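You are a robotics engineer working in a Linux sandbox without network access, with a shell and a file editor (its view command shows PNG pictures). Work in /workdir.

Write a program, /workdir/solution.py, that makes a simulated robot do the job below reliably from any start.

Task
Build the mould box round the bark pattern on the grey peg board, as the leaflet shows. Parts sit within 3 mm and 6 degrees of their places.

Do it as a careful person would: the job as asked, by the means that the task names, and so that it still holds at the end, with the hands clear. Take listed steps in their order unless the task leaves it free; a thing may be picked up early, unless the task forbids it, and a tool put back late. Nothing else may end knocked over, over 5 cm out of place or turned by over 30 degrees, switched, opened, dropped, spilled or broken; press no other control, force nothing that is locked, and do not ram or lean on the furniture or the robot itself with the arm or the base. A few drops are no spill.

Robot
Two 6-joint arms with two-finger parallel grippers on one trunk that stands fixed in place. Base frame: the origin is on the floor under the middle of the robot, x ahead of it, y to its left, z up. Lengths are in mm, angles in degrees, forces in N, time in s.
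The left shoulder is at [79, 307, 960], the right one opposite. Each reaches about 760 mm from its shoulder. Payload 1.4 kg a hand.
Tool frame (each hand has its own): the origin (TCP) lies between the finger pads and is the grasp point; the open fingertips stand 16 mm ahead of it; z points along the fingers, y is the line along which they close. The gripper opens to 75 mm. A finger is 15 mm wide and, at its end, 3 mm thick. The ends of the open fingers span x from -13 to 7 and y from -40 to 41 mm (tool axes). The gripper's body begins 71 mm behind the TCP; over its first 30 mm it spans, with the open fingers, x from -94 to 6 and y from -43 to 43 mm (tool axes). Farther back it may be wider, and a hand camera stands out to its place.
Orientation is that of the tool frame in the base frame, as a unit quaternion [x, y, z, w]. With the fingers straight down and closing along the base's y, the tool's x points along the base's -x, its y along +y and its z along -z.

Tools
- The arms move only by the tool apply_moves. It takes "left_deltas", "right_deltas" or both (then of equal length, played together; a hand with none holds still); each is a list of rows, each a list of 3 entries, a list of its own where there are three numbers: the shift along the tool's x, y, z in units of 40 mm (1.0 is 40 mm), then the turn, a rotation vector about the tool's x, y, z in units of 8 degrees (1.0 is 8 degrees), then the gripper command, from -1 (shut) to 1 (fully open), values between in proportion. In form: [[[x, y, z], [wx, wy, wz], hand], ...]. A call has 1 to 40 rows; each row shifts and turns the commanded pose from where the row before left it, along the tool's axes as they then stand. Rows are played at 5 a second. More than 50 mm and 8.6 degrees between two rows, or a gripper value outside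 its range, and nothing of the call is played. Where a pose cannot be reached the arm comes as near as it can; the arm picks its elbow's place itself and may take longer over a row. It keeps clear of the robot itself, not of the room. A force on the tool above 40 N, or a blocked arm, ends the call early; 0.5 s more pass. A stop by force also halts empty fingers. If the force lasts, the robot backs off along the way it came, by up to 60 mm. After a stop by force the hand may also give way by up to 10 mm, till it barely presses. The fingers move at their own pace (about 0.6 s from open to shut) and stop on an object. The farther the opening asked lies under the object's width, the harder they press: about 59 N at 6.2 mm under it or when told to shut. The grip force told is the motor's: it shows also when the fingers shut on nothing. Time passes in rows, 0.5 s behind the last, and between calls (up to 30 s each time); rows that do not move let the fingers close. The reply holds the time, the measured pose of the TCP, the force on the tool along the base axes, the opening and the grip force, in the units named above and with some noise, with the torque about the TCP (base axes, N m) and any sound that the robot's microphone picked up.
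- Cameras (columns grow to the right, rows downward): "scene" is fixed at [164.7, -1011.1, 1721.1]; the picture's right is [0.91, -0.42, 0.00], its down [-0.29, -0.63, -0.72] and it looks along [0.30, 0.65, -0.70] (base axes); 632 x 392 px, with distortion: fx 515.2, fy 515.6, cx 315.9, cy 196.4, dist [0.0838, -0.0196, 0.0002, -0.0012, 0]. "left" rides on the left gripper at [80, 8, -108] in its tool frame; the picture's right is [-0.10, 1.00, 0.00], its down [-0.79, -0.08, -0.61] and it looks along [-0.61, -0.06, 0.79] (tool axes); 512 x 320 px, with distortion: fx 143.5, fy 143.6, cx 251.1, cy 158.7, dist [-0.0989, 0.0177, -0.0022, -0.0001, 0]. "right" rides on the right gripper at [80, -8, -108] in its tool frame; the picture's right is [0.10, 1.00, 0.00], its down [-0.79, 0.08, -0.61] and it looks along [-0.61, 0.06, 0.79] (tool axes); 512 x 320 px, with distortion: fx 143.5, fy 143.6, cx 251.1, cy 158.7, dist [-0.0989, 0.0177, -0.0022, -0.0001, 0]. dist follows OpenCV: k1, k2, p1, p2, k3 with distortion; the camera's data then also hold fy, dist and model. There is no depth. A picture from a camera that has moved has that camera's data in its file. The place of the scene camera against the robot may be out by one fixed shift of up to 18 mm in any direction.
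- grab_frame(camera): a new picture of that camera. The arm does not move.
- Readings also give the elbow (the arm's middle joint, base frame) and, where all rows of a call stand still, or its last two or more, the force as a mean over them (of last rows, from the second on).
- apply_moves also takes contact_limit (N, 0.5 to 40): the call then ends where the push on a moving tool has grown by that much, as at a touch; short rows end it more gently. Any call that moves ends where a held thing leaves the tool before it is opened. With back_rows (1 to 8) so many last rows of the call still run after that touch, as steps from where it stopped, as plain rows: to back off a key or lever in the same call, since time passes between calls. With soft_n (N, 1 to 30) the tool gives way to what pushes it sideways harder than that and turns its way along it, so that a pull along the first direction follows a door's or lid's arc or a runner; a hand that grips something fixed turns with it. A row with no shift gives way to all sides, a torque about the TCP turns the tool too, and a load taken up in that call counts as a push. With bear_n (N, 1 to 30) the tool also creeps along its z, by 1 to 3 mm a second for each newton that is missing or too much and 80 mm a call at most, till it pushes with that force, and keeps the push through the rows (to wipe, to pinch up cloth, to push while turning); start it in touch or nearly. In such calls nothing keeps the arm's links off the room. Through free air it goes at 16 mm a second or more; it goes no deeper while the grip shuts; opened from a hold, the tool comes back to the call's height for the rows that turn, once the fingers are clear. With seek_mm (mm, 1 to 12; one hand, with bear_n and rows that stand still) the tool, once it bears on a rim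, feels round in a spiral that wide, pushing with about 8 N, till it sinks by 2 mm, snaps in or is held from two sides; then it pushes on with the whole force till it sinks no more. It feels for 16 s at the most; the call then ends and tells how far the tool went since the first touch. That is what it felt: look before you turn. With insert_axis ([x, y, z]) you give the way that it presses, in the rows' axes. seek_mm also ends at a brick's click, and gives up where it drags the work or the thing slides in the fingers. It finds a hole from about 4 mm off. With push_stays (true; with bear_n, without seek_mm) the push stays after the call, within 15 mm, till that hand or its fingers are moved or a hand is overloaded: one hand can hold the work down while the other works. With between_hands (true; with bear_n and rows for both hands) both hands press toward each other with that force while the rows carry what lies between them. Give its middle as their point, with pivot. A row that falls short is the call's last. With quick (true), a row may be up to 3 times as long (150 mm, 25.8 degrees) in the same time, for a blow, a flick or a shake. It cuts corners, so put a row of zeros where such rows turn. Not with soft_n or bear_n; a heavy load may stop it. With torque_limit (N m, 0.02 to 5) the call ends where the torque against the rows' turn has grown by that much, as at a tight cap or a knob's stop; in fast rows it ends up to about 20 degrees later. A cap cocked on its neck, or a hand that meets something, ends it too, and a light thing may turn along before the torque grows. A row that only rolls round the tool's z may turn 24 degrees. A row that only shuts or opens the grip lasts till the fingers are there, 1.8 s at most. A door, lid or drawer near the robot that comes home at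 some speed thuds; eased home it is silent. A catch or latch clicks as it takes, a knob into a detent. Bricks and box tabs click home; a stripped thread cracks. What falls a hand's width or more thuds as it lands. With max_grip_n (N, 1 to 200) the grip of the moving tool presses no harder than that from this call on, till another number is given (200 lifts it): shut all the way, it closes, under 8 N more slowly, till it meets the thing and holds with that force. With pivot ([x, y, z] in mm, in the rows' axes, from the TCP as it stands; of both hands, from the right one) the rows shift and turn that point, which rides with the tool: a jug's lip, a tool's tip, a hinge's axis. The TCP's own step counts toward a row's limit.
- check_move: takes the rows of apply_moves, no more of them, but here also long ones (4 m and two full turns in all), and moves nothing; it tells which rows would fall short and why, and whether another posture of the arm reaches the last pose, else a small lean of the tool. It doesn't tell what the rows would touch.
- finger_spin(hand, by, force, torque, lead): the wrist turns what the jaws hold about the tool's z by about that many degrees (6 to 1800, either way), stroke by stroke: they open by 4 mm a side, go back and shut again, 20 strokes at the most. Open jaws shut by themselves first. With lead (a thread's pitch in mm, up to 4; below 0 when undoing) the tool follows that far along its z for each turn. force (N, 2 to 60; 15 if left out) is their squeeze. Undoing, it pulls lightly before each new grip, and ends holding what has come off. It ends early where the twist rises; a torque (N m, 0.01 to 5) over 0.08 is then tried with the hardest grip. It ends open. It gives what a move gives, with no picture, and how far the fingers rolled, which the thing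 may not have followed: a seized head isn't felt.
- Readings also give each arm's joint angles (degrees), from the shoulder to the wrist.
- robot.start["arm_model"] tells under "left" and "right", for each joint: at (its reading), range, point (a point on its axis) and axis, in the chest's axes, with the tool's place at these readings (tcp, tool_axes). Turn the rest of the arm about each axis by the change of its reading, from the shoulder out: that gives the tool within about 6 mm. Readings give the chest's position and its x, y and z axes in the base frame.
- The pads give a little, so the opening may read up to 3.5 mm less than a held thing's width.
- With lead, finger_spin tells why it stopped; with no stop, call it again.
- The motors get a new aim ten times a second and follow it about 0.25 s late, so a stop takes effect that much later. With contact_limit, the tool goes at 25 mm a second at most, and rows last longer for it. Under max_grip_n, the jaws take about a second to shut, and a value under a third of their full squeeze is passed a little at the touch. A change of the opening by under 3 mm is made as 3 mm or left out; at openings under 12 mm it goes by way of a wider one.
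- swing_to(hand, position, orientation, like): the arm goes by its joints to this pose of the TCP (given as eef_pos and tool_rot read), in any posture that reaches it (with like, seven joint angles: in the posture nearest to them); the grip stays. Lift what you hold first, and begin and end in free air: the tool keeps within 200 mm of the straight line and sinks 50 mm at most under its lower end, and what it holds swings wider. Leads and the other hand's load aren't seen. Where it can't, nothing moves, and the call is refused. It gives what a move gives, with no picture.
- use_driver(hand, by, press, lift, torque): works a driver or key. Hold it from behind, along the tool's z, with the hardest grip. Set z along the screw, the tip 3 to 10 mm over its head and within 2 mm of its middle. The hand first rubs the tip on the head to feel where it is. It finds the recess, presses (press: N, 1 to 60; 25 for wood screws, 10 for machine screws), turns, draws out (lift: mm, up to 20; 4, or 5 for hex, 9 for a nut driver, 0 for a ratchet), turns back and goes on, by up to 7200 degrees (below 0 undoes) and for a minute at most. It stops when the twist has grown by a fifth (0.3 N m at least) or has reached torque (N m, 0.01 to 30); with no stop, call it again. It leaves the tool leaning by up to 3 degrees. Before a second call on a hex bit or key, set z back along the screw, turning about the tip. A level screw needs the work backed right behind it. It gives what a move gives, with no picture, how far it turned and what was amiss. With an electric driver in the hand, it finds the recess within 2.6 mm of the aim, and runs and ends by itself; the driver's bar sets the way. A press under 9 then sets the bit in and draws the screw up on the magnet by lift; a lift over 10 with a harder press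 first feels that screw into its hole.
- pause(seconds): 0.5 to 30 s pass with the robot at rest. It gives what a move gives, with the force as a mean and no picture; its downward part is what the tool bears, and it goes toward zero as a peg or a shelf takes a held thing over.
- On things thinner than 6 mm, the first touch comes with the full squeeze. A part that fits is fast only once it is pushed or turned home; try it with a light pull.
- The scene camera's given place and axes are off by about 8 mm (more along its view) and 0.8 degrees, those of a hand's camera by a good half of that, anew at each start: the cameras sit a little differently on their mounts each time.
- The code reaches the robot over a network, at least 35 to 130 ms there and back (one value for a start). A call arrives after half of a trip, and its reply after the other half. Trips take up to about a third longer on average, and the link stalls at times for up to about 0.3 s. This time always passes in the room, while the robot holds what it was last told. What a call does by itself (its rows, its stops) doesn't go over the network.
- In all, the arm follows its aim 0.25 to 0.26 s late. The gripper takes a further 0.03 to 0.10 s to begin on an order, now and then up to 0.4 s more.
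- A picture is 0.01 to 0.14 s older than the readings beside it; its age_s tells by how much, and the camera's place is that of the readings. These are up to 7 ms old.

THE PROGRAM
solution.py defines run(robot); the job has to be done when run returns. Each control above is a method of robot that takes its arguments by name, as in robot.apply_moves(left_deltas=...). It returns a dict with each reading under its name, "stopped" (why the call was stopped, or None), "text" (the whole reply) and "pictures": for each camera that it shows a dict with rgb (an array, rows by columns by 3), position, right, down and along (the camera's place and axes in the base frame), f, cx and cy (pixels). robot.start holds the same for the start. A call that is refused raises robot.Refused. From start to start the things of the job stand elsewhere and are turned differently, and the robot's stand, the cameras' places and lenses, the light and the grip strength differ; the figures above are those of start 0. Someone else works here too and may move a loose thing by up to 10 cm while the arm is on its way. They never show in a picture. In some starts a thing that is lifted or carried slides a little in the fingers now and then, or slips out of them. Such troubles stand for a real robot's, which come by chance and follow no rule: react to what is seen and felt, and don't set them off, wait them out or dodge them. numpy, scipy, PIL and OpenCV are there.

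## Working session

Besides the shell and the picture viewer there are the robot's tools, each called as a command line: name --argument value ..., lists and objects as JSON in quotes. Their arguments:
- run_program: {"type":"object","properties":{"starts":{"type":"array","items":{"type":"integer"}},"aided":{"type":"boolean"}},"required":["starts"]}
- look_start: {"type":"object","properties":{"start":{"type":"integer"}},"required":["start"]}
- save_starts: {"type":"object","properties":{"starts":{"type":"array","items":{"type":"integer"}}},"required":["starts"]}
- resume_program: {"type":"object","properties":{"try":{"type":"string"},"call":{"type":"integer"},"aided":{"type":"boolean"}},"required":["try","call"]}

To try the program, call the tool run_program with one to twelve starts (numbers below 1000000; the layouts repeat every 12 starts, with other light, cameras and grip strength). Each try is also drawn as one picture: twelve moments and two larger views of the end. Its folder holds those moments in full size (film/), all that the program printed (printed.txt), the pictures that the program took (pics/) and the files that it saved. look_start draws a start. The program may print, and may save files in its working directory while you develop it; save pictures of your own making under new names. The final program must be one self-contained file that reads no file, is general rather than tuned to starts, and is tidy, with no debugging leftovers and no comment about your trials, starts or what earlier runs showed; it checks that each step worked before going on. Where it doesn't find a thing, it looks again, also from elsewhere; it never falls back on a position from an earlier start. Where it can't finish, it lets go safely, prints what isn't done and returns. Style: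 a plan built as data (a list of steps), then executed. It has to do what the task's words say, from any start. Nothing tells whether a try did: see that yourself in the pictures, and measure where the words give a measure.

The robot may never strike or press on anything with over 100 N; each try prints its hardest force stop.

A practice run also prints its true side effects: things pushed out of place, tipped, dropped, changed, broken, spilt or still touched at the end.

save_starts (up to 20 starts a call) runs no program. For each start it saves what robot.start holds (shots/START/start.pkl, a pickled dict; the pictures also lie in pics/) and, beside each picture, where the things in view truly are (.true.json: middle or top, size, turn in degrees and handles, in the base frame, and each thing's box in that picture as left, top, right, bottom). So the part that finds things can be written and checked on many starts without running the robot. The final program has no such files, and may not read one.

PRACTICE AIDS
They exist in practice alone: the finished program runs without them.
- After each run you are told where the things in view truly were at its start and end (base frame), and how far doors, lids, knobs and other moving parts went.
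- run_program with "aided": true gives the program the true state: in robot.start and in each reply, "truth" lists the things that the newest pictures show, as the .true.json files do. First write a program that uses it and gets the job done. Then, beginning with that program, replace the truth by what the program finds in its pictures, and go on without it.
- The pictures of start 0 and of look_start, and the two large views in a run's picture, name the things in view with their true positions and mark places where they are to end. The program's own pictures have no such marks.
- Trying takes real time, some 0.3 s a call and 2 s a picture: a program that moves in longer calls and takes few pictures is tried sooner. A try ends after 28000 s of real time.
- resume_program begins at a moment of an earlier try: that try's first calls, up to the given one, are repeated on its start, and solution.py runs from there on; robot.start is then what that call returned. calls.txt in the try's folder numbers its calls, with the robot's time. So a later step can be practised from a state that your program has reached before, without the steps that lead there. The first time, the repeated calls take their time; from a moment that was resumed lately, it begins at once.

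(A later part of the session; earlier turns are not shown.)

```bash
cd /workdir && cat src/a_geometry.py src/b_shapes.py
```

```text
"""Builds the mould box of the leaflet on the peg board.

The hand cameras find the parts and fit edge models to them.  Every fit feeds one Kalman
filter that holds the poses of the parts and the errors of both arms, so the arms are
calibrated while they work.  Lengths are in mm and angles in degrees.
"""
from collections import Counter
from copy import copy
from dataclasses import dataclass, replace
from functools import cache
from itertools import product

import cv2
import numpy as np
from scipy.optimize import linear_sum_assignment
from scipy.spatial.transform import Rotation

# ---------------------------------------------------------------------------- poses

DEG = np.pi / 180
UP = np.array([0.0, 0.0, 1.0])
EYE = np.eye(4)


class Failure(Exception):
    """An action did not have the result it should have."""


def rx(angle):
    c, s = np.cos(angle * DEG), np.sin(angle * DEG)
    return np.array([[1, 0, 0], [0, c, -s], [0, s, c]])


def ry(angle):
    c, s = np.cos(angle * DEG), np.sin(angle * DEG)
    return np.array([[c, 0, s], [0, 1, 0], [-s, 0, c]])


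def rz(angle):
    c, s = np.cos(angle * DEG), np.sin(angle * DEG)
    return np.array([[c, -s, 0], [s, c, 0], [0, 0, 1]])


def pose(place=(0, 0, 0), turn=None):
    T = np.eye(4)
    T[:3, 3] = place
    if turn is not None:
        T[:3, :3] = turn
    return T


def inv(T):
    return pose(-T[:3, :3].T @ T[:3, 3], T[:3, :3].T)


def apply(T, points):
    return np.asarray(points, float) @ T[:3, :3].T + T[:3, 3]


def shifted(T, shift):
    """T moved along the axes of the frame it is given in."""
    return pose(T[:3, 3] + shift, T[:3, :3])


def raised(T, height):
    return shifted(T, height * UP)


def twist(v):
    """The pose for a shift v[:3] and a rotation vector v[3:]."""
    return pose(v[:3], cv2.Rodrigues(np.asarray(v[3:], float) * DEG)[0])


def untwist(T):
    return np.r_[T[:3, 3], Rotation.from_matrix(T[:3, :3]).as_rotvec() / DEG]


def adjoint(T):
    """Maps a small twist in T's own frame to the frame T is given in."""
    A = np.zeros((6, 6))
    A[:3, :3] = A[3:, 3:] = T[:3, :3]
    A[:3, 3:] = np.cross(T[:3, 3], T[:3, :3].T).T * DEG
    return A


def between(A, B, part):
    return A @ twist(untwist(inv(A) @ B) * part)


def norm(v):
    return np.linalg.norm(v, axis=-1)


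def unit(v):
    return v / (norm(v)[..., None] + 1e-12)


def wrapped(angle, period=360):
    return (angle + period / 2) % period - period / 2


def heading(v):
    return np.arctan2(v[..., 1], v[..., 0]) / DEG


def angle_between(a, b):
    return np.arccos(np.clip(unit(a) @ unit(b), -1, 1)) / DEG


def upright(T):
    return T[2, 2] > 0.8


def downward(yaw, pitch):
    """Tool axes for fingers that point down and lean by pitch toward the heading yaw."""
    return rz(yaw) @ ry(180 - pitch)


# ----------------------------------------------------------------------- kinematics

SIDE = {"right": -1, "left": 1}
UPPER_ARM, FOREARM, WRIST, SHOULDER_OUT, ELBOW_ZERO = 264.0, 252.24, 74.0, 20.0, 13.765
WRIST_TO_TCP = np.array([44.0, 0.0, 166.3])
JOINT_LOW = np.array([-140, -85, 27, -86, -84, -116])
JOINT_HIGH = np.array([140, 115, 170, 86, 84, 116])
SPANS = np.arange(UPPER_ARM + FOREARM - 2.5, 0, -1)[::-1]


def shoulder(hand):
    return np.array([60.0, 300.0 * SIDE[hand], 960.0])


def joint_frames(hand, q):
    """A point on each joint's axis, the axes, and the tool's pose."""
    base, turret = shoulder(hand), rz(q[0])
    upper = base + SHOULDER_OUT * turret[:, 0]
    elbow = upper + UPPER_ARM * turret @ ry(q[1])[:, 2]
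    fore = elbow + FOREARM * turret @ ry(q[1] + q[2] - ELBOW_ZERO)[:, 2]
    link = turret @ ry(q[1] + q[2] + q[3])
    wrist = fore + WRIST * link[:, 2]
    R = link @ rx(q[4]) @ rz(q[5])
    points = np.array([base, upper, elbow, fore, wrist, wrist])
    axes = np.array([UP, turret[:, 1], turret[:, 1], turret[:, 1], link[:, 0], R[:, 2]])
    return points, axes, pose(wrist + R @ WRIST_TO_TCP, R)


def forward(hand, q):
    return joint_frames(hand, q)[2]


def stretch(span):
    """How nearly the arm is stretched, from 0 to 1, at a span from shoulder to wrist."""
    return np.exp((span - UPPER_ARM - FOREARM) / 9)


def inverse(hand, T, loss=0.0):
    """Joint angles for one or many tool poses, and the reach that is left over; a stretched arm is shorter by loss."""
    R = T[..., :3, :3]
    wrist = T[..., :3, 3] - R @ WRIST_TO_TCP - shoulder(hand)
    turret = heading(wrist)
    c, s = np.cos(turret * DEG)[..., None], np.sin(turret * DEG)[..., None]
    out, across = c * R[..., 0, :] + s * R[..., 1, :], c * R[..., 1, :] - s * R[..., 0, :]
    link = np.arctan2(out[..., 2], R[..., 2, 2]) % (2 * np.pi)
    r = norm(wrist[..., :2]) - SHOULDER_OUT - WRIST * np.sin(link)
    z = wrist[..., 2] - WRIST * np.cos(link)
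    reached = SPANS - loss * stretch(SPANS)
    usable = reached.argmax() + 1
    span = np.interp(np.hypot(r, z), reached[:usable], SPANS[:usable])
    bend = np.arccos(np.clip((span ** 2 - UPPER_ARM ** 2 - FOREARM ** 2) / (2 * UPPER_ARM * FOREARM), -1, 1))
    upper = np.arctan2(r, z) - np.arctan2(FOREARM * np.sin(bend), UPPER_ARM + FOREARM * np.cos(bend))
    elbow = bend + ELBOW_ZERO * DEG
    q = np.stack([turret * DEG, upper, elbow, link - upper - elbow, np.arcsin(np.clip(-across[..., 2], -1, 1)),
                  np.arctan2(across[..., 0], across[..., 1])], -1) / DEG
    return q, reached.max() + 2.5 - np.hypot(r, z)


def gravity_torques(points, axes, tool):
    R = tool[:3, :3]
    masses = np.array([1.3, 1.0, 0.45, 0.45, 0.35, 0.55])
    places = np.array([(points[1] + points[2]) / 2, (points[2] + points[3]) / 2, points[3], points[4],
                       points[4] + 30 * R[:, 2], points[4] + R @ [8, 0, 85]])
    carried = np.array([2, 3, 3, 4, 5, 6])[None] > np.arange(6)[:, None]
    levers = ((places[None] - points[:, None]) * (carried * masses)[..., None]).sum(1)
    return (np.cross(levers, -9.81e-3 * UP) * axes).sum(1)


def camera_mount(hand):
    s = SIDE[hand]
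    u, _, vt = np.linalg.svd(np.array([[-0.0975 * s, 0.9952, 0], [-0.7865, -0.077 * s, -0.6128],
                                       [-0.6098, -0.0597 * s, 0.7903]]).T)
    return pose([79.85, 7.85 * s, -107.85], u @ vt)


# --------------------------------------------------------------------------- shapes

CONVEX, CONCAVE, SMOOTH, DRAWN = range(4)


def rect(length, width, x=0.0, y=0.0):
    return np.array([[-1, -1], [1, -1], [1, 1], [-1, 1]]) * [length / 2, width / 2] + [x, y]


def circle(diameter, x=0.0, y=0.0, corners=16):
    a = np.arange(corners) * 2 * np.pi / corners
    return np.c_[np.cos(a), np.sin(a)] * diameter / 2 / np.sqrt(np.sinc(2 / corners)) + [x, y]


def prism(outline, z0, z1, trust=(1, 1, 1), smooth=(), frame=EYE):
    """Edges (start, end, two face normals, kind, trust); trust is for top, sides and foot.

    The corners that are listed as smooth count only where they are part of the silhouette.
    """
    P = np.array(outline, float)
    Q = np.roll(P, -1, 0)
    normals = unit(np.c_[(Q - P)[:, 1], (P - Q)[:, 0], np.zeros(len(P))])
    edges = []
    for i, n in enumerate(normals):
        kind = SMOOTH if i in smooth else CONCAVE if np.cross(normals[i - 1], n)[2] < 0 else CONVEX
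        edges += [(np.r_[P[i], z1], np.r_[Q[i], z1], UP, n, CONVEX, trust[0]),
                  (np.r_[P[i], z0], np.r_[P[i], z1], normals[i - 1], n, kind, trust[1]),
                  (np.r_[P[i], z0], np.r_[Q[i], z0], -UP, n, CONVEX, trust[2])]
    R = frame[:3, :3]
    return [(apply(frame, a), apply(frame, b), R @ m, R @ n, k, t) for a, b, m, n, k, t in edges if t]


def spindle(profile):
    """The flanks of a round body, from (diameter, height) pairs that go upward, and the rim of its foot."""
    edges = []
    for (d0, z0), (d1, z1) in zip(profile, profile[1:]):
        low, high = np.c_[circle(d0), np.full(16, z0)], np.c_[circle(d1), np.full(16, z1)]
        normals = unit(np.cross(np.roll(low, -1, 0) - low, high - low))
        edges += [(low[i], high[i], normals[i - 1], normals[i], SMOOTH, 1) for i in range(16)]
        edges += [(low[i - 2], low[i], -UP, normals[i - 1], CONVEX, 1.5) for i in range(0, 16, 2) if z0 == profile[0][1]]
    return edges


def drawn(outline, z, trust=1.0, frame=EYE):
    """The edges of a mark on a face that looks along the frame's z."""
    P, out = apply(frame, np.c_[outline, np.full(len(outline), z)]), frame[:3, 2]
    return [(a, b, out, np.cross(unit(b - a), out), DRAWN, trust) for a, b in zip(P, np.roll(P, -1, 0))]


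def box(length, width, z0, z1, x=0.0, y=0.0):
    return [[x - length / 2, y - width / 2, z0], [x + length / 2, y + width / 2, z1]]


class Shape:
    """Edges for the fit, boxes that stand for the body, one box for its bulk, and its slope when it lies on its side."""

    def __init__(self, edges, boxes, bulk=None, slope=0.0):
        self.slope = slope
        self.start, self.end, self.face, self.other, self.kind, self.trust = map(np.array, zip(*edges))
        self.boxes = np.array(boxes, float)
        self.low, self.high = self.boxes[:, 0].min(0), self.boxes[:, 1].max(0)
        self.middle, self.bulk = (self.low + self.high) / 2, np.array(bulk or [self.low, self.high], float)
        self.corners = np.array(list(product(*zip(self.low, self.high))))
        self.skin = np.concatenate([box_points(b, 9) for b in self.boxes])

    def resting(self, turn):
        """The pose in which it lies, turned so, on the origin; and its size then."""
        low, high = np.sort(list(product(*self.bulk.T)) @ turn.T, 0)[[0, -1]]
        tilt = twist(self.slope * np.r_[0, 0, -0.1 * norm(turn[:2, 2]), np.cross(turn[:, 2], UP)])
        return tilt @ pose(-np.r_[(low + high)[:2] / 2, low[2]], turn), np.round(high - low, 1)


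def joined(shapes_and_poses):
    """One shape from several that stand square to each other."""
    edges, boxes = [], []
    for shape, T in shapes_and_poses:
        R = T[:3, :3]
        edges += zip(apply(T, shape.start), apply(T, shape.end), shape.face @ R.T, shape.other @ R.T, shape.kind, shape.trust)
        boxes += list(np.sort(apply(pose(T[:3, 3], rz(90 * round(heading(R[:, 0]) / 90))), shape.boxes), 1))
    return Shape(edges, boxes)


def box_points(limits, step):
    """Points on the faces of a box."""
    lines = [np.linspace(a, b, int(np.ceil((b - a) / step)) + 1) for a, b in zip(*limits)]
    P = np.stack(np.meshgrid(*lines), -1).reshape(-1, 3)
    return P[(np.isclose(P, limits[0]) | np.isclose(P, limits[1])).any(1)]


def distance(points, T, boxes):
    """How far each point lies outside the boxes of a shape at T."""
    local = apply(inv(T), points)[:, None]
    outside = np.maximum(boxes[:, 0] - local, local - boxes[:, 1])
    return (norm(np.maximum(outside, 0)) + np.minimum(outside.max(-1), 0)).min(1)


BOARD_TOP, NOTCH_BOTTOM, LUG, PIN_NECK = 22.0, 54.0, 6.0, 51.0
PEGS = [(-70, -50), (70, -50), (70, 50), (-70, 50)]
SPRUE_HOLE, VENT_HOLE = -22.0, 24.0


def board_shape():
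    edges, boxes = prism(rect(210, 169.6), 3.6, BOARD_TOP, (1, 1, 0.5)), [box(210, 170, 3.6, BOARD_TOP)]
    for x, y in PEGS:
        edges += prism(rect(9.5, 9.5, x, y), BOARD_TOP, 43.6, (0.4, 0.6, 0.3))
        boxes.append(box(10, 10, BOARD_TOP, 44, x, y))
    return Shape(edges, boxes, box(210, 170, 0, BOARD_TOP))


def post_shape():
    """The grooves open toward +x and +y."""
    outline = [(-12.6, -15), (15, -15), (15, -5), (8, -5), (8, 5), (15, 5), (15, 15), (5, 15), (5, 8), (-5, 8),
               (-5, 15), (-15, 15), (-15, -12.6)]
    boxes = [[[-14.5, -14.5, 0], [8, 8, 66]], [[-12, -15, 0], [15, -5, 66]], [[-15, -12, 0], [-5, 15, 66]],
             [[5, 5, 0], [15, 15, 66]]]
    socket = drawn(rect(11, 11), 0, 2.0, pose(turn=rx(180)))
    return Shape(prism(outline, 0, 66, (1, 0.6, 0.4), smooth=(0, 1, 6, 11, 12)) + socket, boxes)


def notched_wall_shape():
    n, z = 12.6, NOTCH_BOTTOM
    outline = [(-41, 0), (41, 0), (41, 62), (n, 62), (n, z), (-n, z), (-n, 62), (-41, 62)]
    boxes = [box(82, 9, 0, z), [[-41, -4.5, z - 1], [-n, 4.5, 62]], [[n, -4.5, z - 1], [41, 4.5, 62]]]
    return Shape(prism(outline, -4.5, 4.5, frame=pose(turn=rx(90))), boxes)


def bridge_shape():
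    edges = prism(rect(164, 24), LUG, 20, (1, 1, 0.6)) + drawn(circle(20.8, SPRUE_HOLE), 20)
    edges += drawn(circle(12.3, SPRUE_HOLE), 20, 1.5) + drawn(circle(6.4, VENT_HOLE), 20, 1.5)
    return Shape(edges, [box(164, 24, LUG, 20), box(6, 20, 0, LUG, -79), box(6, 20, 0, LUG, 79)])


def pin_shape(head, shaft):
    edges = prism(circle(head), PIN_NECK, 68, smooth=range(16))
    edges += spindle([(0.55 * shaft, 0.3), (0.84 * shaft, 6), (shaft, 13), (shaft, PIN_NECK)])
    boxes = [box(head * 0.7, head * 0.7, PIN_NECK, 68), box(shaft * 0.7, shaft * 0.7, 0, PIN_NECK + 1)]
    return Shape(edges, boxes, box(head * 0.85, head * 0.85, 0, 68), (head - 0.55 * shaft) / 2 / PIN_NECK / DEG)


def plain_shape(length, width, height):
    return Shape(prism(rect(length, width), 0, height, (1, 1, 0.6)), [box(length, width, 0, height)])


SHAPES = {"board": board_shape(), "pattern": plain_shape(76, 52, 13.4), "post": post_shape(),
          "long wall": plain_shape(122, 9, 62), "notched wall": notched_wall_shape(), "bridge": bridge_shape(),
          "sprue pin": pin_shape(21.3, 11.2), "vent pin": pin_shape(13.5, 5.5),
          "pin block": plain_shape(120, 50, 36), "rack": plain_shape(194, 110, 19.5)}

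SIDES = rx(0), rx(90), ry(90), ry(-90), rx(-90), rx(180)


def side_up(T):
    """The one of the SIDES that a pose comes nearest to."""
    return max(SIDES, key=lambda side: side[2] @ T[2, :3])


@dataclass
class Looks:
    """How many there are of a kind; lightness, blueness and redness of its upper face, with their deviations;
    the least turn about z that leaves it looking the same; the sides it may lie on; its height in its holder."""
    count: int
    colour: tuple
    deviation: tuple
    turn: int
    sides: tuple = SIDES[:1]
    holder: float = 0.0

    def match(self, colour):
        light = np.maximum(colour[..., 0], 0.05)
        off = np.stack([np.log(light / self.colour[0]), colour[..., 1] / light - self.colour[1],
                        colour[..., 2] / light - self.colour[2]], -1) / self.deviation
        return 1 / (1 + (norm(off) / 2) ** 4)


LOOKS = {
    "board": Looks(1, (0.62, 0.48, 0), (0.2, 0.07, 0.05), 180),
    "long wall": Looks(2, (1.42, 0.35, 0), (0.17, 0.07, 0.05), 180, SIDES[:3], 6),
    "notched wall": Looks(2, (1.42, 0.35, 0), (0.17, 0.07, 0.05), 180, SIDES, 6),
    "rack": Looks(1, (0.48, -0.3, 0.17), (0.3, 0.1, 0.05), 180),
    "pattern": Looks(1, (0.63, 0.02, 0.25), (0.25, 0.08, 0.06), 180),
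    "pin block": Looks(1, (0.71, -0.36, 0.18), (0.17, 0.08, 0.04), 180),
    "bridge": Looks(1, (1.02, -0.25, 0.09), (0.15, 0.07, 0.04), 360, SIDES[:2] + SIDES[4:]),
    "post": Looks(4, (0.85, 0.35, 0), (0.55, 0.09, 0.05), 360, SIDES),
    "sprue pin": Looks(1, (0.6, -0.85, 1.4), (0.4, 0.3, 0.4), 15, SIDES),
    "vent pin": Looks(1, (0.95, -0.68, -0.25), (0.35, 0.2, 0.09), 15, SIDES, 5),
}


@cache
def rests(kind):
    """A kind's poses on each of its sides, centred over the origin, grouped by the size they then have."""
    sizes, known = {}, set()
    for side, quarter in product(LOOKS[kind].sides, (0, 90, 180, 270)):
        T, size = SHAPES[kind].resting(rz(quarter) @ side)
        look = min(tuple(np.rint(9 * T[:3, :3] @ rz(angle)).ravel()) for angle in range(0, 360, LOOKS[kind].turn))
        if size[0] >= size[1] and look not in known:
            known.add(look)
            sizes.setdefault(tuple(size), []).append(T)
    return list(sizes.items())


@cache
def twins(kind):
    """The poses, in a kind's own frame, in which it fills the same room but looks different; its own comes first."""
    poses = rests(kind)[0][1]
    return [inv(poses[0]) @ T for T in poses]


# A finger's outline as its camera sees it: tool x, distance outward from the pad, tool z.
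FINGER_INNER = np.array([[-4.0, 0.3, 16.3], [-12.2, 0.2, 7.6], [-17.5, 0.4, 2.0], [-22.8, 0.8, -3.6],
                         [-30.8, 1.5, -11.7], [-38.2, 2.0, -20.6], [-42.5, 2.2, -26.8]])
FINGER_OUTER = np.array([[6.8, 2.6, 15.5], [6.9, 3.7, 7.2], [6.9, 4.9, -0.3], [7.0, 7.4, -10.7], [7.0, 9.0, -17.3],
                         [7.1, 12.9, -26.0], [7.1, 16.2, -34.0], [7.2, 21.1, -45.3], [7.3, 23.0, -53.3], [7.3, 24.2, -60.0]])


def finger_outlines(opening):
    return [[(line + [0, opening / 2, 0]) * [1, side, 1] for line in (FINGER_INNER, FINGER_OUTER)]
            for side in (-1, 1)]


def hand_boxes(opening):
    """Boxes that stand for a hand in another camera's way."""
    fingers = [box(8 - front, 2 * thick + opening, z0, z1, (front + 8) / 2)
               for front, thick, z0, z1 in ((-14, 5, 5, 18), (-26, 8, -8, 5), (-44, 14, -28, -8), (-80, 25, -71, -28))]
    return np.array(fingers + [box(104, 100, -210, -71, -44), box(60, 60, -150, -90, 80)])


def fingers_shape(opening):
    """The outline of both fingers, in the tool's frame."""
    toward, edges = unit(np.array([1.0, 0, -1])), []
    for side, (inner, outer) in zip((-1, 1), finger_outlines(opening)):
        for line, out in ((inner, -side), (outer[:-1], side)):
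            edges += [(a, b, toward, np.array([0, out, 0]), DRAWN, 1) for a, b in zip(line, line[1:])]
        edges.append((inner[0], outer[0], toward, UP, DRAWN, 1))
    return Shape(edges, [box(1, 1, 900, 901)])
```

```bash
cd /workdir && cat src/c_vision.py src/d_world.py
```

```text
# --------------------------------------------------------------------------- vision


def sample(image, uv):
    uv = uv.astype(np.float32)
    return cv2.remap(image, uv[..., 0], uv[..., 1], cv2.INTER_CUBIC, borderMode=cv2.BORDER_REPLICATE)


def blur(image, sigma):
    return cv2.GaussianBlur(image, (0, 0), sigma)


class View:
    """One picture of a hand's camera, with its colours measured against the table's."""

    def __init__(self, picture, arm):
        self.lens = {key: picture[key] for key in ("f", "fy", "cx", "cy", "dist")}
        self.rgb = np.asarray(picture["rgb"])
        self.arm, self.joints, self.lag, self.opening = arm, arm.joints, arm.lag, arm.opening
        self.free, self.free_between, self.colour, self.hands, self.tensors = None, None, None, [], {}

    def project(self, points):
        lens = self.lens
        k1, k2, p1, p2, k3 = lens["dist"]
        depth = np.maximum(points[..., 2], 1.0)
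        x, y = np.clip(points[..., 0] / depth, -6, 6), np.clip(points[..., 1] / depth, -6, 6)
        r = x * x + y * y
        scale = 1 + r * (k1 + r * (k2 + r * k3))
        return np.stack([lens["f"] * (x * scale + 2 * p1 * x * y + p2 * (r + 2 * x * x)) + lens["cx"],
                         lens["fy"] * (y * scale + p1 * (r + 2 * y * y) + 2 * p2 * x * y) + lens["cy"]], -1)

    def shows(self, points, mask=None):
        """Pixels of points in the camera's frame, and which of them the hand leaves free."""
        uv = self.project(points)
        mask = self.free if mask is None else mask
        pixel = np.clip(np.rint(uv), 0, [mask.shape[1] - 1, mask.shape[0] - 1]).astype(int)
        return uv, mask[pixel[..., 1], pixel[..., 0]] & (points[..., 2] > 15)

    def mask_hand(self, mount):
        """Marks the pixels that the hand covers, and those of its near finger faces alone."""
        to_camera, half = inv(mount), self.opening / 2
        masks = np.zeros((2,) + self.rgb.shape[:2], np.uint8)
        body = [[7, -half - 24, -58], [7, half + 24, -58], [-10, half + 24, -150], [-10, -half - 24, -150]]
        for side, (inner, outer) in zip((-1, 1), finger_outlines(self.opening)):
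            rim = [[7, side * half, -60], [7, side * half, 16]]
            for mask, outlines in zip(masks, ([np.r_[inner[::-1], outer], np.r_[rim, outer]], [np.r_[rim, outer]])):
                for outline in outlines + [np.array(body)]:
                    dense = np.concatenate([np.linspace(a, b, 4) for a, b in zip(outline, np.roll(outline, -1, 0))])
                    cv2.fillPoly(mask, [np.rint(self.project(apply(to_camera, dense))).astype(np.int32)], 1)
        masks[:, :1] = masks[:, -1:] = masks[:, :, :1] = masks[:, :, -1:] = 1
        self.free, self.free_between = (cv2.dilate(m, np.ones((5, 5), np.uint8)) == 0 for m in masks)

    def balance(self, wood):
        """Channels: lightness, blueness and redness; the table reads about (1, 0, 0)."""
        r, g, b = np.moveaxis(self.rgb.astype(np.float32) / np.float32(wood), -1, 0)
        self.colour = np.dstack([(r + g + b) / 3, b - r, 1.5 * (r + 0.4 * b - 1.4 * g)])

    def edge_map(self, scale):
        """The colour gradient's structure tensor at a scale in pixels."""
        if scale not in self.tensors:
            smooth = blur(self.colour, scale)
            gain = np.hypot(scale, 1.0) * 2.5 / 8
            gx, gy = cv2.Sobel(smooth, -1, 1, 0) * gain, cv2.Sobel(smooth, -1, 0, 1) * gain
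            self.tensors[scale] = np.dstack([(gx * gx).sum(-1), (gx * gy).sum(-1), (gy * gy).sum(-1)])
        return self.tensors[scale]


def hidden(eye, points, boxes, grow):
    """Which points lie behind one of the boxes, seen from the eye."""
    rays = points - eye
    rays = np.where(abs(rays) < 1e-9, 1e-9, rays)
    a, b = (boxes[:, None, 0] - grow - eye) / rays, (boxes[:, None, 1] + grow - eye) / rays
    enter, leave = np.minimum(a, b).max(-1), np.maximum(a, b).min(-1)
    return ((enter < leave) & (enter < 1) & (leave > 0)).any(0)


@dataclass
class Sight:
    """A view, what may stand in its way (poses in its frame, with boxes), and the pixels that count."""
    view: View
    blockers: list
    mask: np.ndarray = None


@dataclass
class EdgePoints:
    edge: np.ndarray
    place: np.ndarray
    uv: np.ndarray
    normal: np.ndarray
    trust: np.ndarray

    def __len__(self):
        return len(self.edge)


def edge_points(sight, shape, T):
    """Points about 2 px apart on the edges that the view shows of a shape at T (camera frame)."""
    view, eye = sight.view, inv(T)[:3, 3]
    toward = unit(eye - (shape.start + shape.end) / 2)
    front, also = (toward * shape.face).sum(1) > 0, (toward * shape.other).sum(1) > 0
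    edges = np.nonzero(np.choose(shape.kind, [front | also, front & also, front ^ also, front]))[0]
    span = shape.end[edges] - shape.start[edges]
    middle = apply(T, shape.start[edges] + span / 2)
    pixels = np.clip(norm(view.project(middle + 0.01 * span @ T[:3, :3].T) - view.project(middle)) * 100, 0.01, 300)
    margin = np.where((shape.kind[edges] == DRAWN) | (norm(span) < 5), 0, 1.0)
    counts = np.rint(np.maximum(pixels - 2 * margin, 0) / 2 + 0.2).astype(int)
    owner = np.repeat(np.arange(len(edges)), counts)
    rank = np.arange(len(owner)) - np.repeat(np.cumsum(counts) - counts, counts)
    part = (margin[owner] + (rank + 0.5) / counts[owner] * (pixels - 2 * margin)[owner]) / pixels[owner]
    places = shape.start[edges][owner] + part[:, None] * span[owner]
    uv, seen = view.shows(apply(T, places), sight.mask)
    seen &= ~hidden(eye, places, shape.boxes, -0.3)
    for place, boxes in sight.blockers:
        relative = inv(place) @ T
        seen &= ~hidden(apply(relative, eye), apply(relative, places), boxes, 0.2)
    edge, places, uv = edges[owner][seen], places[seen], uv[seen]
    along = unit(view.project(apply(T, places + 0.1 * unit(span[owner][seen]))) - uv)
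    return EdgePoints(edge, places, uv, np.c_[along[:, 1], -along[:, 0]], shape.trust[edge])


def pixel_jacobian(view, T, places):
    """How the pixels of places move with a twist of the shape in its own frame."""
    uv = view.project(apply(T, places))
    return np.stack([(view.project(apply(T @ twist(e * 1e-3), places)) - uv) * 1e3 for e in np.eye(6)], -1)


def edge_scores(view, points, shifts, scale):
    """How well the points lie on edges of the picture, for each set of pixel shifts."""
    uv = (points.uv + shifts).astype(np.float32)
    xx, xy, yy = np.moveaxis(cv2.remap(view.edge_map(scale), uv[..., 0], uv[..., 1], cv2.INTER_LINEAR), -1, 0)
    nx, ny = points.normal.T
    across = np.maximum(xx * nx * nx + 2 * xy * nx * ny + yy * ny * ny, 0)
    strength = np.sqrt(across)
    return (strength / (strength + 0.12) * (across / (xx + yy + 1e-5)) ** 2) @ points.trust / points.trust.sum()


def search_pose(sights, shape, poses, spread, rng):
    """The move of a shape, drawn from the spread (a covariance), that suits all views; and how wide the search began."""
    root, total, move, widest = np.linalg.cholesky(spread + 1e-9 * np.eye(6)), np.zeros(6), EYE, 0.0
    for width in (1.5, 0.7, 0.35, 0.17, 0.08):
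        draws = np.r_[np.zeros((1, 6)), rng.normal(size=(1200, 6)) * width]
        scores, count, coarsest = 0, 0, 0
        for sight, T in zip(sights, poses):
            points = edge_points(sight, shape, T @ move)
            if len(points) >= 8:
                J = pixel_jacobian(sight.view, T @ move, points.place) @ root
                blurred = width * np.median(norm(np.einsum("ni,nij->nj", points.normal, J)))
                scale = 0.7 if blurred < 3 else 1.4 if blurred < 7 else 2.8
                shifts = (draws @ J.reshape(-1, 6).T).reshape(len(draws), -1, 2)
                scores += edge_scores(sight.view, points, shifts, scale) * np.sqrt(len(points))
                count, coarsest = count + np.sqrt(len(points)), max(coarsest, blurred)
        widest = max(widest, coarsest)
        if coarsest < 0.5:
            break
        best = draws[np.argmax(scores / count - 0.002 * norm(total + draws) ** 2)]
        move, total = move @ twist(root @ best), total + best
    return move, widest


def edge_offsets(view, points, reach):
    """For each point, the offsets along its normal of the three strongest colour edges."""
    steps = np.arange(-reach - 1, reach + 1.01, 0.5)
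    line = points.uv[:, None] + steps[None, :, None] * points.normal[:, None]
    along = points.normal[:, None, ::-1] * [1, -1]
    profile = sum(sample(view.colour, line + k * along) for k in (-0.8, 0, 0.8)) / 3
    slope = norm(profile[:, 2:] - profile[:, :-2])
    inner = slope[:, 1:-1]
    peaks = np.where((inner >= slope[:, :-2]) & (inner > slope[:, 2:]), inner, 0)
    order, rows = np.argsort(-peaks, 1)[:, :3], np.arange(len(points))[:, None]
    a, b, c = slope[rows, order], slope[rows, order + 1], slope[rows, order + 2]
    offsets = steps[order + 2] + 0.5 * np.clip(0.5 * (a - c) / np.minimum(a - 2 * b + c, -1e-9), -1, 1)
    strength = peaks[rows, order]
    return offsets, np.where(strength > np.maximum(0.4 * strength[:, :1], 0.02), strength, 0)


@dataclass
class Fit:
    """A shape's pose in a camera's frame, with the edges' evidence as a quadratic about it."""
    pose: np.ndarray
    information: np.ndarray
    gradient: np.ndarray
    support: float
    points: EdgePoints
    weights: np.ndarray

    @property
    def merit(self):
        """The share of the edges that the picture bears out, less for only a few."""
        return self.support * len(self.points) / (len(self.points) + 6)


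def fit_pose(sight, shape, expected, spread):
    """Fits a shape to the view's edges near its expected pose; None if too little shows."""
    rng, best = np.random.default_rng(0), None
    for attempt in range(6):
        move, width = search_pose([sight], shape, [expected], spread, rng)
        fit = refine_pose(sight, shape, expected @ move, expected, spread)
        if fit and (best is None or fit.merit > best.merit):
            best = fit
        if width < 4 + 3 * attempt or best and best.merit > 0.68:
            break
    return best


def refine_pose(sight, shape, T, expected, spread):
    view, prior = sight.view, np.linalg.inv(2 * spread + 1e-8 * np.eye(6))
    for reach in (2.5, 1.5, 1.5):
        points = edge_points(sight, shape, T)
        if len(points) < 8:
            return None
        offsets, strength = edge_offsets(view, points, reach)
        J = np.einsum("ni,nij->nj", points.normal, pixel_jacobian(view, T, points.place))
        variance = 0.3 ** 2 + 0.25 ** 2 * np.bincount(points.edge)[points.edge] / 2
        away, step, rows = untwist(inv(expected) @ T), np.zeros(6), np.arange(len(points))
        for limit in (reach, 0.8 * reach, 1.1):
            misses = np.where(strength > 0, (J @ step)[:, None] - offsets, 9)
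            nearest = abs(misses).argmin(1)
            errors, found = misses[rows, nearest], strength[rows, nearest]
            weights = np.maximum(1 - (errors / limit) ** 2, 0) ** 2 * found ** 2 / (found ** 2 + 0.05 ** 2)
            scaled = J * (weights * points.trust / variance)[:, None]
            change = -np.linalg.solve(scaled.T @ J + prior, scaled.T @ errors + prior @ (away + step))
            step, errors = step + change, errors + J @ change
        T = T @ twist(step)
    return Fit(T, scaled.T @ J, scaled.T @ errors, weights @ points.trust / points.trust.sum(), points, weights)


# ---------------------------------------------------------------------- world model

TABLE_HEIGHT = 740.0
# How far a joint's command leads before the joint overcomes its friction.
PLAY = np.array([0.28, 0.8, 0.6, 0.48, 0.46, 0.4])
# An arm's true joint angles differ from the readings by: a fixed offset, sag under gravity, backlash against
# the motion, backlash with gravity, a share of the angle itself, flex under a push, and a rest that changes
# with the posture.
ERROR_MEAN = np.array([[0.08, 0.82, -0.66, -0.41, 0.2, 0.5], [0, -0.01, 0.09, 0.27, 0.04, 0],
                       [-0.16, -0.04, -0.01, -0.02, -0.07, -0.04], [0, 0, 0, 0.08, 0.05, 0.18],
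                       [0, 0.58, 0.27, 0.11, -0.19, 0], [-0.06, -0.1, -0.07, -0.06, -0.06, -0.04], [0, 0, 0, 0, 0, 0]])
ERROR_SPREAD = np.array([[0.6, 0.3, 0.4, 2.4, 1.9, 2.3], [0, 0.015, 0.025, 0.06, 0.1, 0],
                         [0.02, 0.02, 0.01, 0.01, 0.02, 0.02], [0, 0, 0, 0.04, 0.03, 0.05],
                         [0.1, 0.15, 0.15, 0.15, 0.15, 0.05], [0.04, 0.04, 0.03, 0.03, 0.04, 0.03],
                         [0.08, 0.07, 0.06, 0.09, 0.1, 0.09]])
JITTER = np.array([0.06, 0.03, 0.03, 0.05, 0.04, 0.04])
# Its shoulder is a little off and tilted, and this largely cancels the joints' errors at the fingertips.
BASE_MEAN, BASE_SPREAD = [-2.3, 0, 0, 0, -0.8, 0], [11, 4, 0.7, 0.1, 0.12, 0.05]
USUAL_JOINTS, TIP_SPREAD = np.array([0.0, 35, 80, 55, 0, 0]), 6.0
MOUNT_SPREAD = [3.5, 4, 6, 0.4, 0.4, 0.4]
FIT_FLOOR = np.diag(np.square([0.15, 0.15, 0.15, 0.05, 0.05, 0.05]))


@dataclass(eq=False)
class Thing:
    """A part or fixture; its pose is kept against its parent: a thing, an arm, or None for the table.

    seat: the pose that it is known to sit in.  misses: the last views in a row that failed to show it.
    votes: the evidence for each of its twins; None until it is first found.
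    """
    kind: str
    slot: slice
    local: np.ndarray = None
    parent: object = None
    seat: np.ndarray = None
    lost: bool = True
    misses: int = 0
    votes: np.ndarray = None

    @property
    def shape(self):
        return SHAPES[self.kind]

    @property
    def held(self):
        return isinstance(self.parent, Arm)

    def edge_on(self, view):
        """Whether the view's own hand holds it by its faces, so that the view cannot show it slide."""
        return self.parent is view.arm and "wall" in self.kind and view.opening < 20

    @property
    def stands(self):
        return not self.lost and not self.held and (self.parent is None or self.parent.stands)


class World:
    """A Kalman filter over the table's height, the arms' errors and the things' poses."""

    def __init__(self):
        self.state, self.cover = np.zeros(0), np.zeros((0, 0))
        self.table_slot = self.allot([0], [4])
        self.arm_slot = {hand: self.allot(ERROR_MEAN.ravel(), ERROR_SPREAD.ravel()) for hand in SIDE}
        self.base_slot = {hand: self.allot(BASE_MEAN, BASE_SPREAD) for hand in SIDE}
        self.loss_slot = {hand: self.allot([2], [7]) for hand in SIDE}
        self.mount_slot = {hand: self.allot(np.zeros(6), MOUNT_SPREAD) for hand in SIDE}
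        self.last_joints = {hand: np.zeros(6) for hand in SIDE}
        self.things = []
        for hand in SIDE:
            T, J = self.locate_tool(hand, USUAL_JOINTS, np.zeros(6))
            H = (adjoint(inv(T)) @ J)[:3]
            self.cover -= self.cover @ H.T @ np.linalg.solve(H @ self.cover @ H.T + TIP_SPREAD ** 2 * np.eye(3), H @ self.cover)

    def allot(self, mean, spread):
        size = len(self.state)
        self.state = np.r_[self.state, mean]
        self.cover = np.pad(self.cover, (0, len(mean)))
        self.cover[size:, size:] = np.diag(np.square(spread))
        return slice(size, len(self.state))

    def add(self, kind):
        self.things.append(Thing(kind, self.allot(np.zeros(6), np.zeros(6)), EYE))

    def put(self, thing, T, spread, parent=None):
        """Starts a thing afresh at T; spread is six deviations in its own frame, or a covariance."""
        thing.parent, thing.local = parent, inv(self.locate(parent)[0]) @ T
        thing.seat, thing.lost, thing.misses = None, False, 0
        self.state[thing.slot] = self.cover[thing.slot] = self.cover[:, thing.slot] = 0
        self.loosen(thing, spread)

    def loosen(self, thing, spread):
        spread = np.asarray(spread, float)
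        self.cover[thing.slot, thing.slot] += spread if spread.ndim == 2 else np.diag(spread ** 2)

    def riders(self, thing):
        """Everything that sits on a thing, or on something that does."""
        return [item for rider in self.things if rider.parent is thing for item in [rider] + self.riders(rider)]

    def assembly(self, thing):
        """A thing with all that is seated on it, and their joint shape."""
        group = [thing] + [rider for rider in self.riders(thing) if rider.seat is not None]
        return group, joined([(item.shape, self.relative(item, thing)[0]) for item in group]) if group[1:] else thing.shape

    def of_kind(self, *kinds):
        return [thing for thing in self.things if thing.kind in kinds]

    @property
    def table(self):
        return TABLE_HEIGHT + self.state[self.table_slot][0]

    def mount(self, hand):
        return camera_mount(hand) @ twist(self.state[self.mount_slot[hand]])

    def base(self, hand):
        """Takes poses of the arm as it is built to where they truly are."""
        return pose(shoulder(hand)) @ twist(self.state[self.base_slot[hand]]) @ pose(-shoulder(hand))

    def loss(self, hand):
        """How much of its reach an arm loses as it is stretched."""
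        return self.state[self.loss_slot[hand]][0]

    def offsets(self, hand):
        return self.state[self.arm_slot[hand]][:6]

    def joint_errors(self, hand, joints, lag):
        """True joint angles less the readings, and the factors of the error terms in them."""
        torque = gravity_torques(*joint_frames(hand, joints))
        factors = np.array([np.ones(6), torque, np.tanh(lag / 0.15), np.tanh(torque / 0.05),
                            np.sin((joints - USUAL_JOINTS) * DEG), lag - np.clip(lag, -PLAY, PLAY), np.ones(6)])
        return (factors * self.state[self.arm_slot[hand]].reshape(-1, 6)).sum(0), factors

    def true_frames(self, hand, true_joints):
        """The joints' points and axes, the tool's pose, and how the tool moves with the loss of reach."""
        points, axes, T = joint_frames(hand, true_joints)
        base, span = self.base(hand), points[1] - points[3]
        inward = unit(span) * stretch(norm(span))
        return apply(base, points), axes @ base[:3, :3].T, base @ shifted(T, self.loss(hand) * inward), inward

    def locate_tool(self, hand, joints, lag):
        errors, factors = self.joint_errors(hand, joints, lag)
        points, axes, T, inward = self.true_frames(hand, joints + errors)
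        screws = np.c_[np.cross(points, axes) * DEG, axes].T
        J = np.zeros((6, len(self.state)))
        J[:, self.arm_slot[hand]] = np.tile(screws, len(factors)) * factors.ravel()
        J[:, self.base_slot[hand]] = adjoint(self.base(hand) @ pose(shoulder(hand)))
        J[:3, self.loss_slot[hand]] = inward[:, None]
        return T, J

    def locate(self, item):
        """The pose of the table, a thing, a hand or a view's camera, and its Jacobian by the state."""
        if item is None:
            J = np.zeros((6, len(self.state)))
            J[2, self.table_slot] = 1
            return pose(self.table * UP), J
        if isinstance(item, Thing):
            T, J = self.locate(item.parent)
            T = T @ item.local @ twist(self.state[item.slot])
            J[:, item.slot] += adjoint(T)
        elif isinstance(item, View):
            hand = item.arm.hand
            T, J = self.locate_tool(hand, item.joints, item.lag)
            T = T @ self.mount(hand)
            J[:, self.mount_slot[hand]] += adjoint(T)
        else:
            T, J = self.locate_tool(item.hand, item.joints, item.lag)
        return T, J

    def pose(self, item):
        return self.locate(item)[0]

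    def relative(self, item, frame):
        """The item's pose in the frame, and the Jacobian of its twist in its own axes."""
        (A, JA), (B, JB) = self.locate(item), self.locate(frame)
        return inv(B) @ A, adjoint(inv(A)) @ (JA - JB)

    def spread(self, item, frame):
        J = self.relative(item, frame)[1]
        return J @ self.cover @ J.T

    def begin(self, view):
        """Lets the posture's share of the arm's error change before a new picture is used."""
        hand = view.arm.hand
        rest = slice(self.arm_slot[hand].stop - 6, self.arm_slot[hand].stop)
        kept = np.exp(-norm(view.joints - self.last_joints[hand]) / 60)
        kept = np.minimum(kept, np.sqrt(1 - (JITTER / ERROR_SPREAD[-1]) ** 2))
        self.last_joints[hand] = view.joints
        self.state[rest] *= kept
        self.cover[rest] *= kept[:, None]
        self.cover[:, rest] *= kept
        self.cover[rest, rest] += np.diag((1 - kept ** 2) * ERROR_SPREAD[-1] ** 2)

    def blockers(self, view, but):
        to_camera = inv(self.pose(view))
        return view.hands + [(to_camera @ self.pose(thing), thing.shape.boxes) for thing in self.things
                             if thing not in but and (thing.stands or thing.held)]

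    def absorb(self, item, view, fit, doubt=0.0):
        """Updates the state with a fit of the item, unless the fit is too surprising; doubt is a covariance."""
        soften = np.linalg.inv(np.eye(6) + fit.information @ (FIT_FLOOR + doubt))
        return self.update(item, view, fit.pose, soften @ fit.information, soften @ fit.gradient, 30)

    def fasten(self, thing, seat, play):
        """Notes that a thing sits in a seat of its parent, with this much play."""
        thing.seat = seat
        self.update(thing, thing.parent, seat, np.diag(1 / np.square(play)), np.zeros(6), np.inf)

    def update(self, item, frame, measured, information, gradient, gate):
        values, vectors = np.linalg.eigh((information + information.T) / 2)
        roots, rows = np.sqrt(values[values > 1e-5]), vectors[:, values > 1e-5].T
        before = self.state.copy()
        for _ in range(3):
            T, J = self.relative(item, frame)
            residual = roots * (rows @ untwist(inv(measured) @ T)) + rows @ gradient / roots
            H = roots[:, None] * (rows @ J)
            innovation = H @ (self.state - before) - residual
            weight = np.linalg.inv(H @ self.cover @ H.T + np.eye(len(roots)))
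            gain = self.cover @ H.T @ weight
            self.state = before + gain @ innovation
        if innovation @ weight @ innovation > gate:
            self.state = before
            return False
        self.cover -= gain @ H @ self.cover
        self.cover = (self.cover + self.cover.T) / 2
        for thing in self.things:
            thing.local = thing.local @ twist(self.state[thing.slot])
            self.state[thing.slot] = 0
        return True
```

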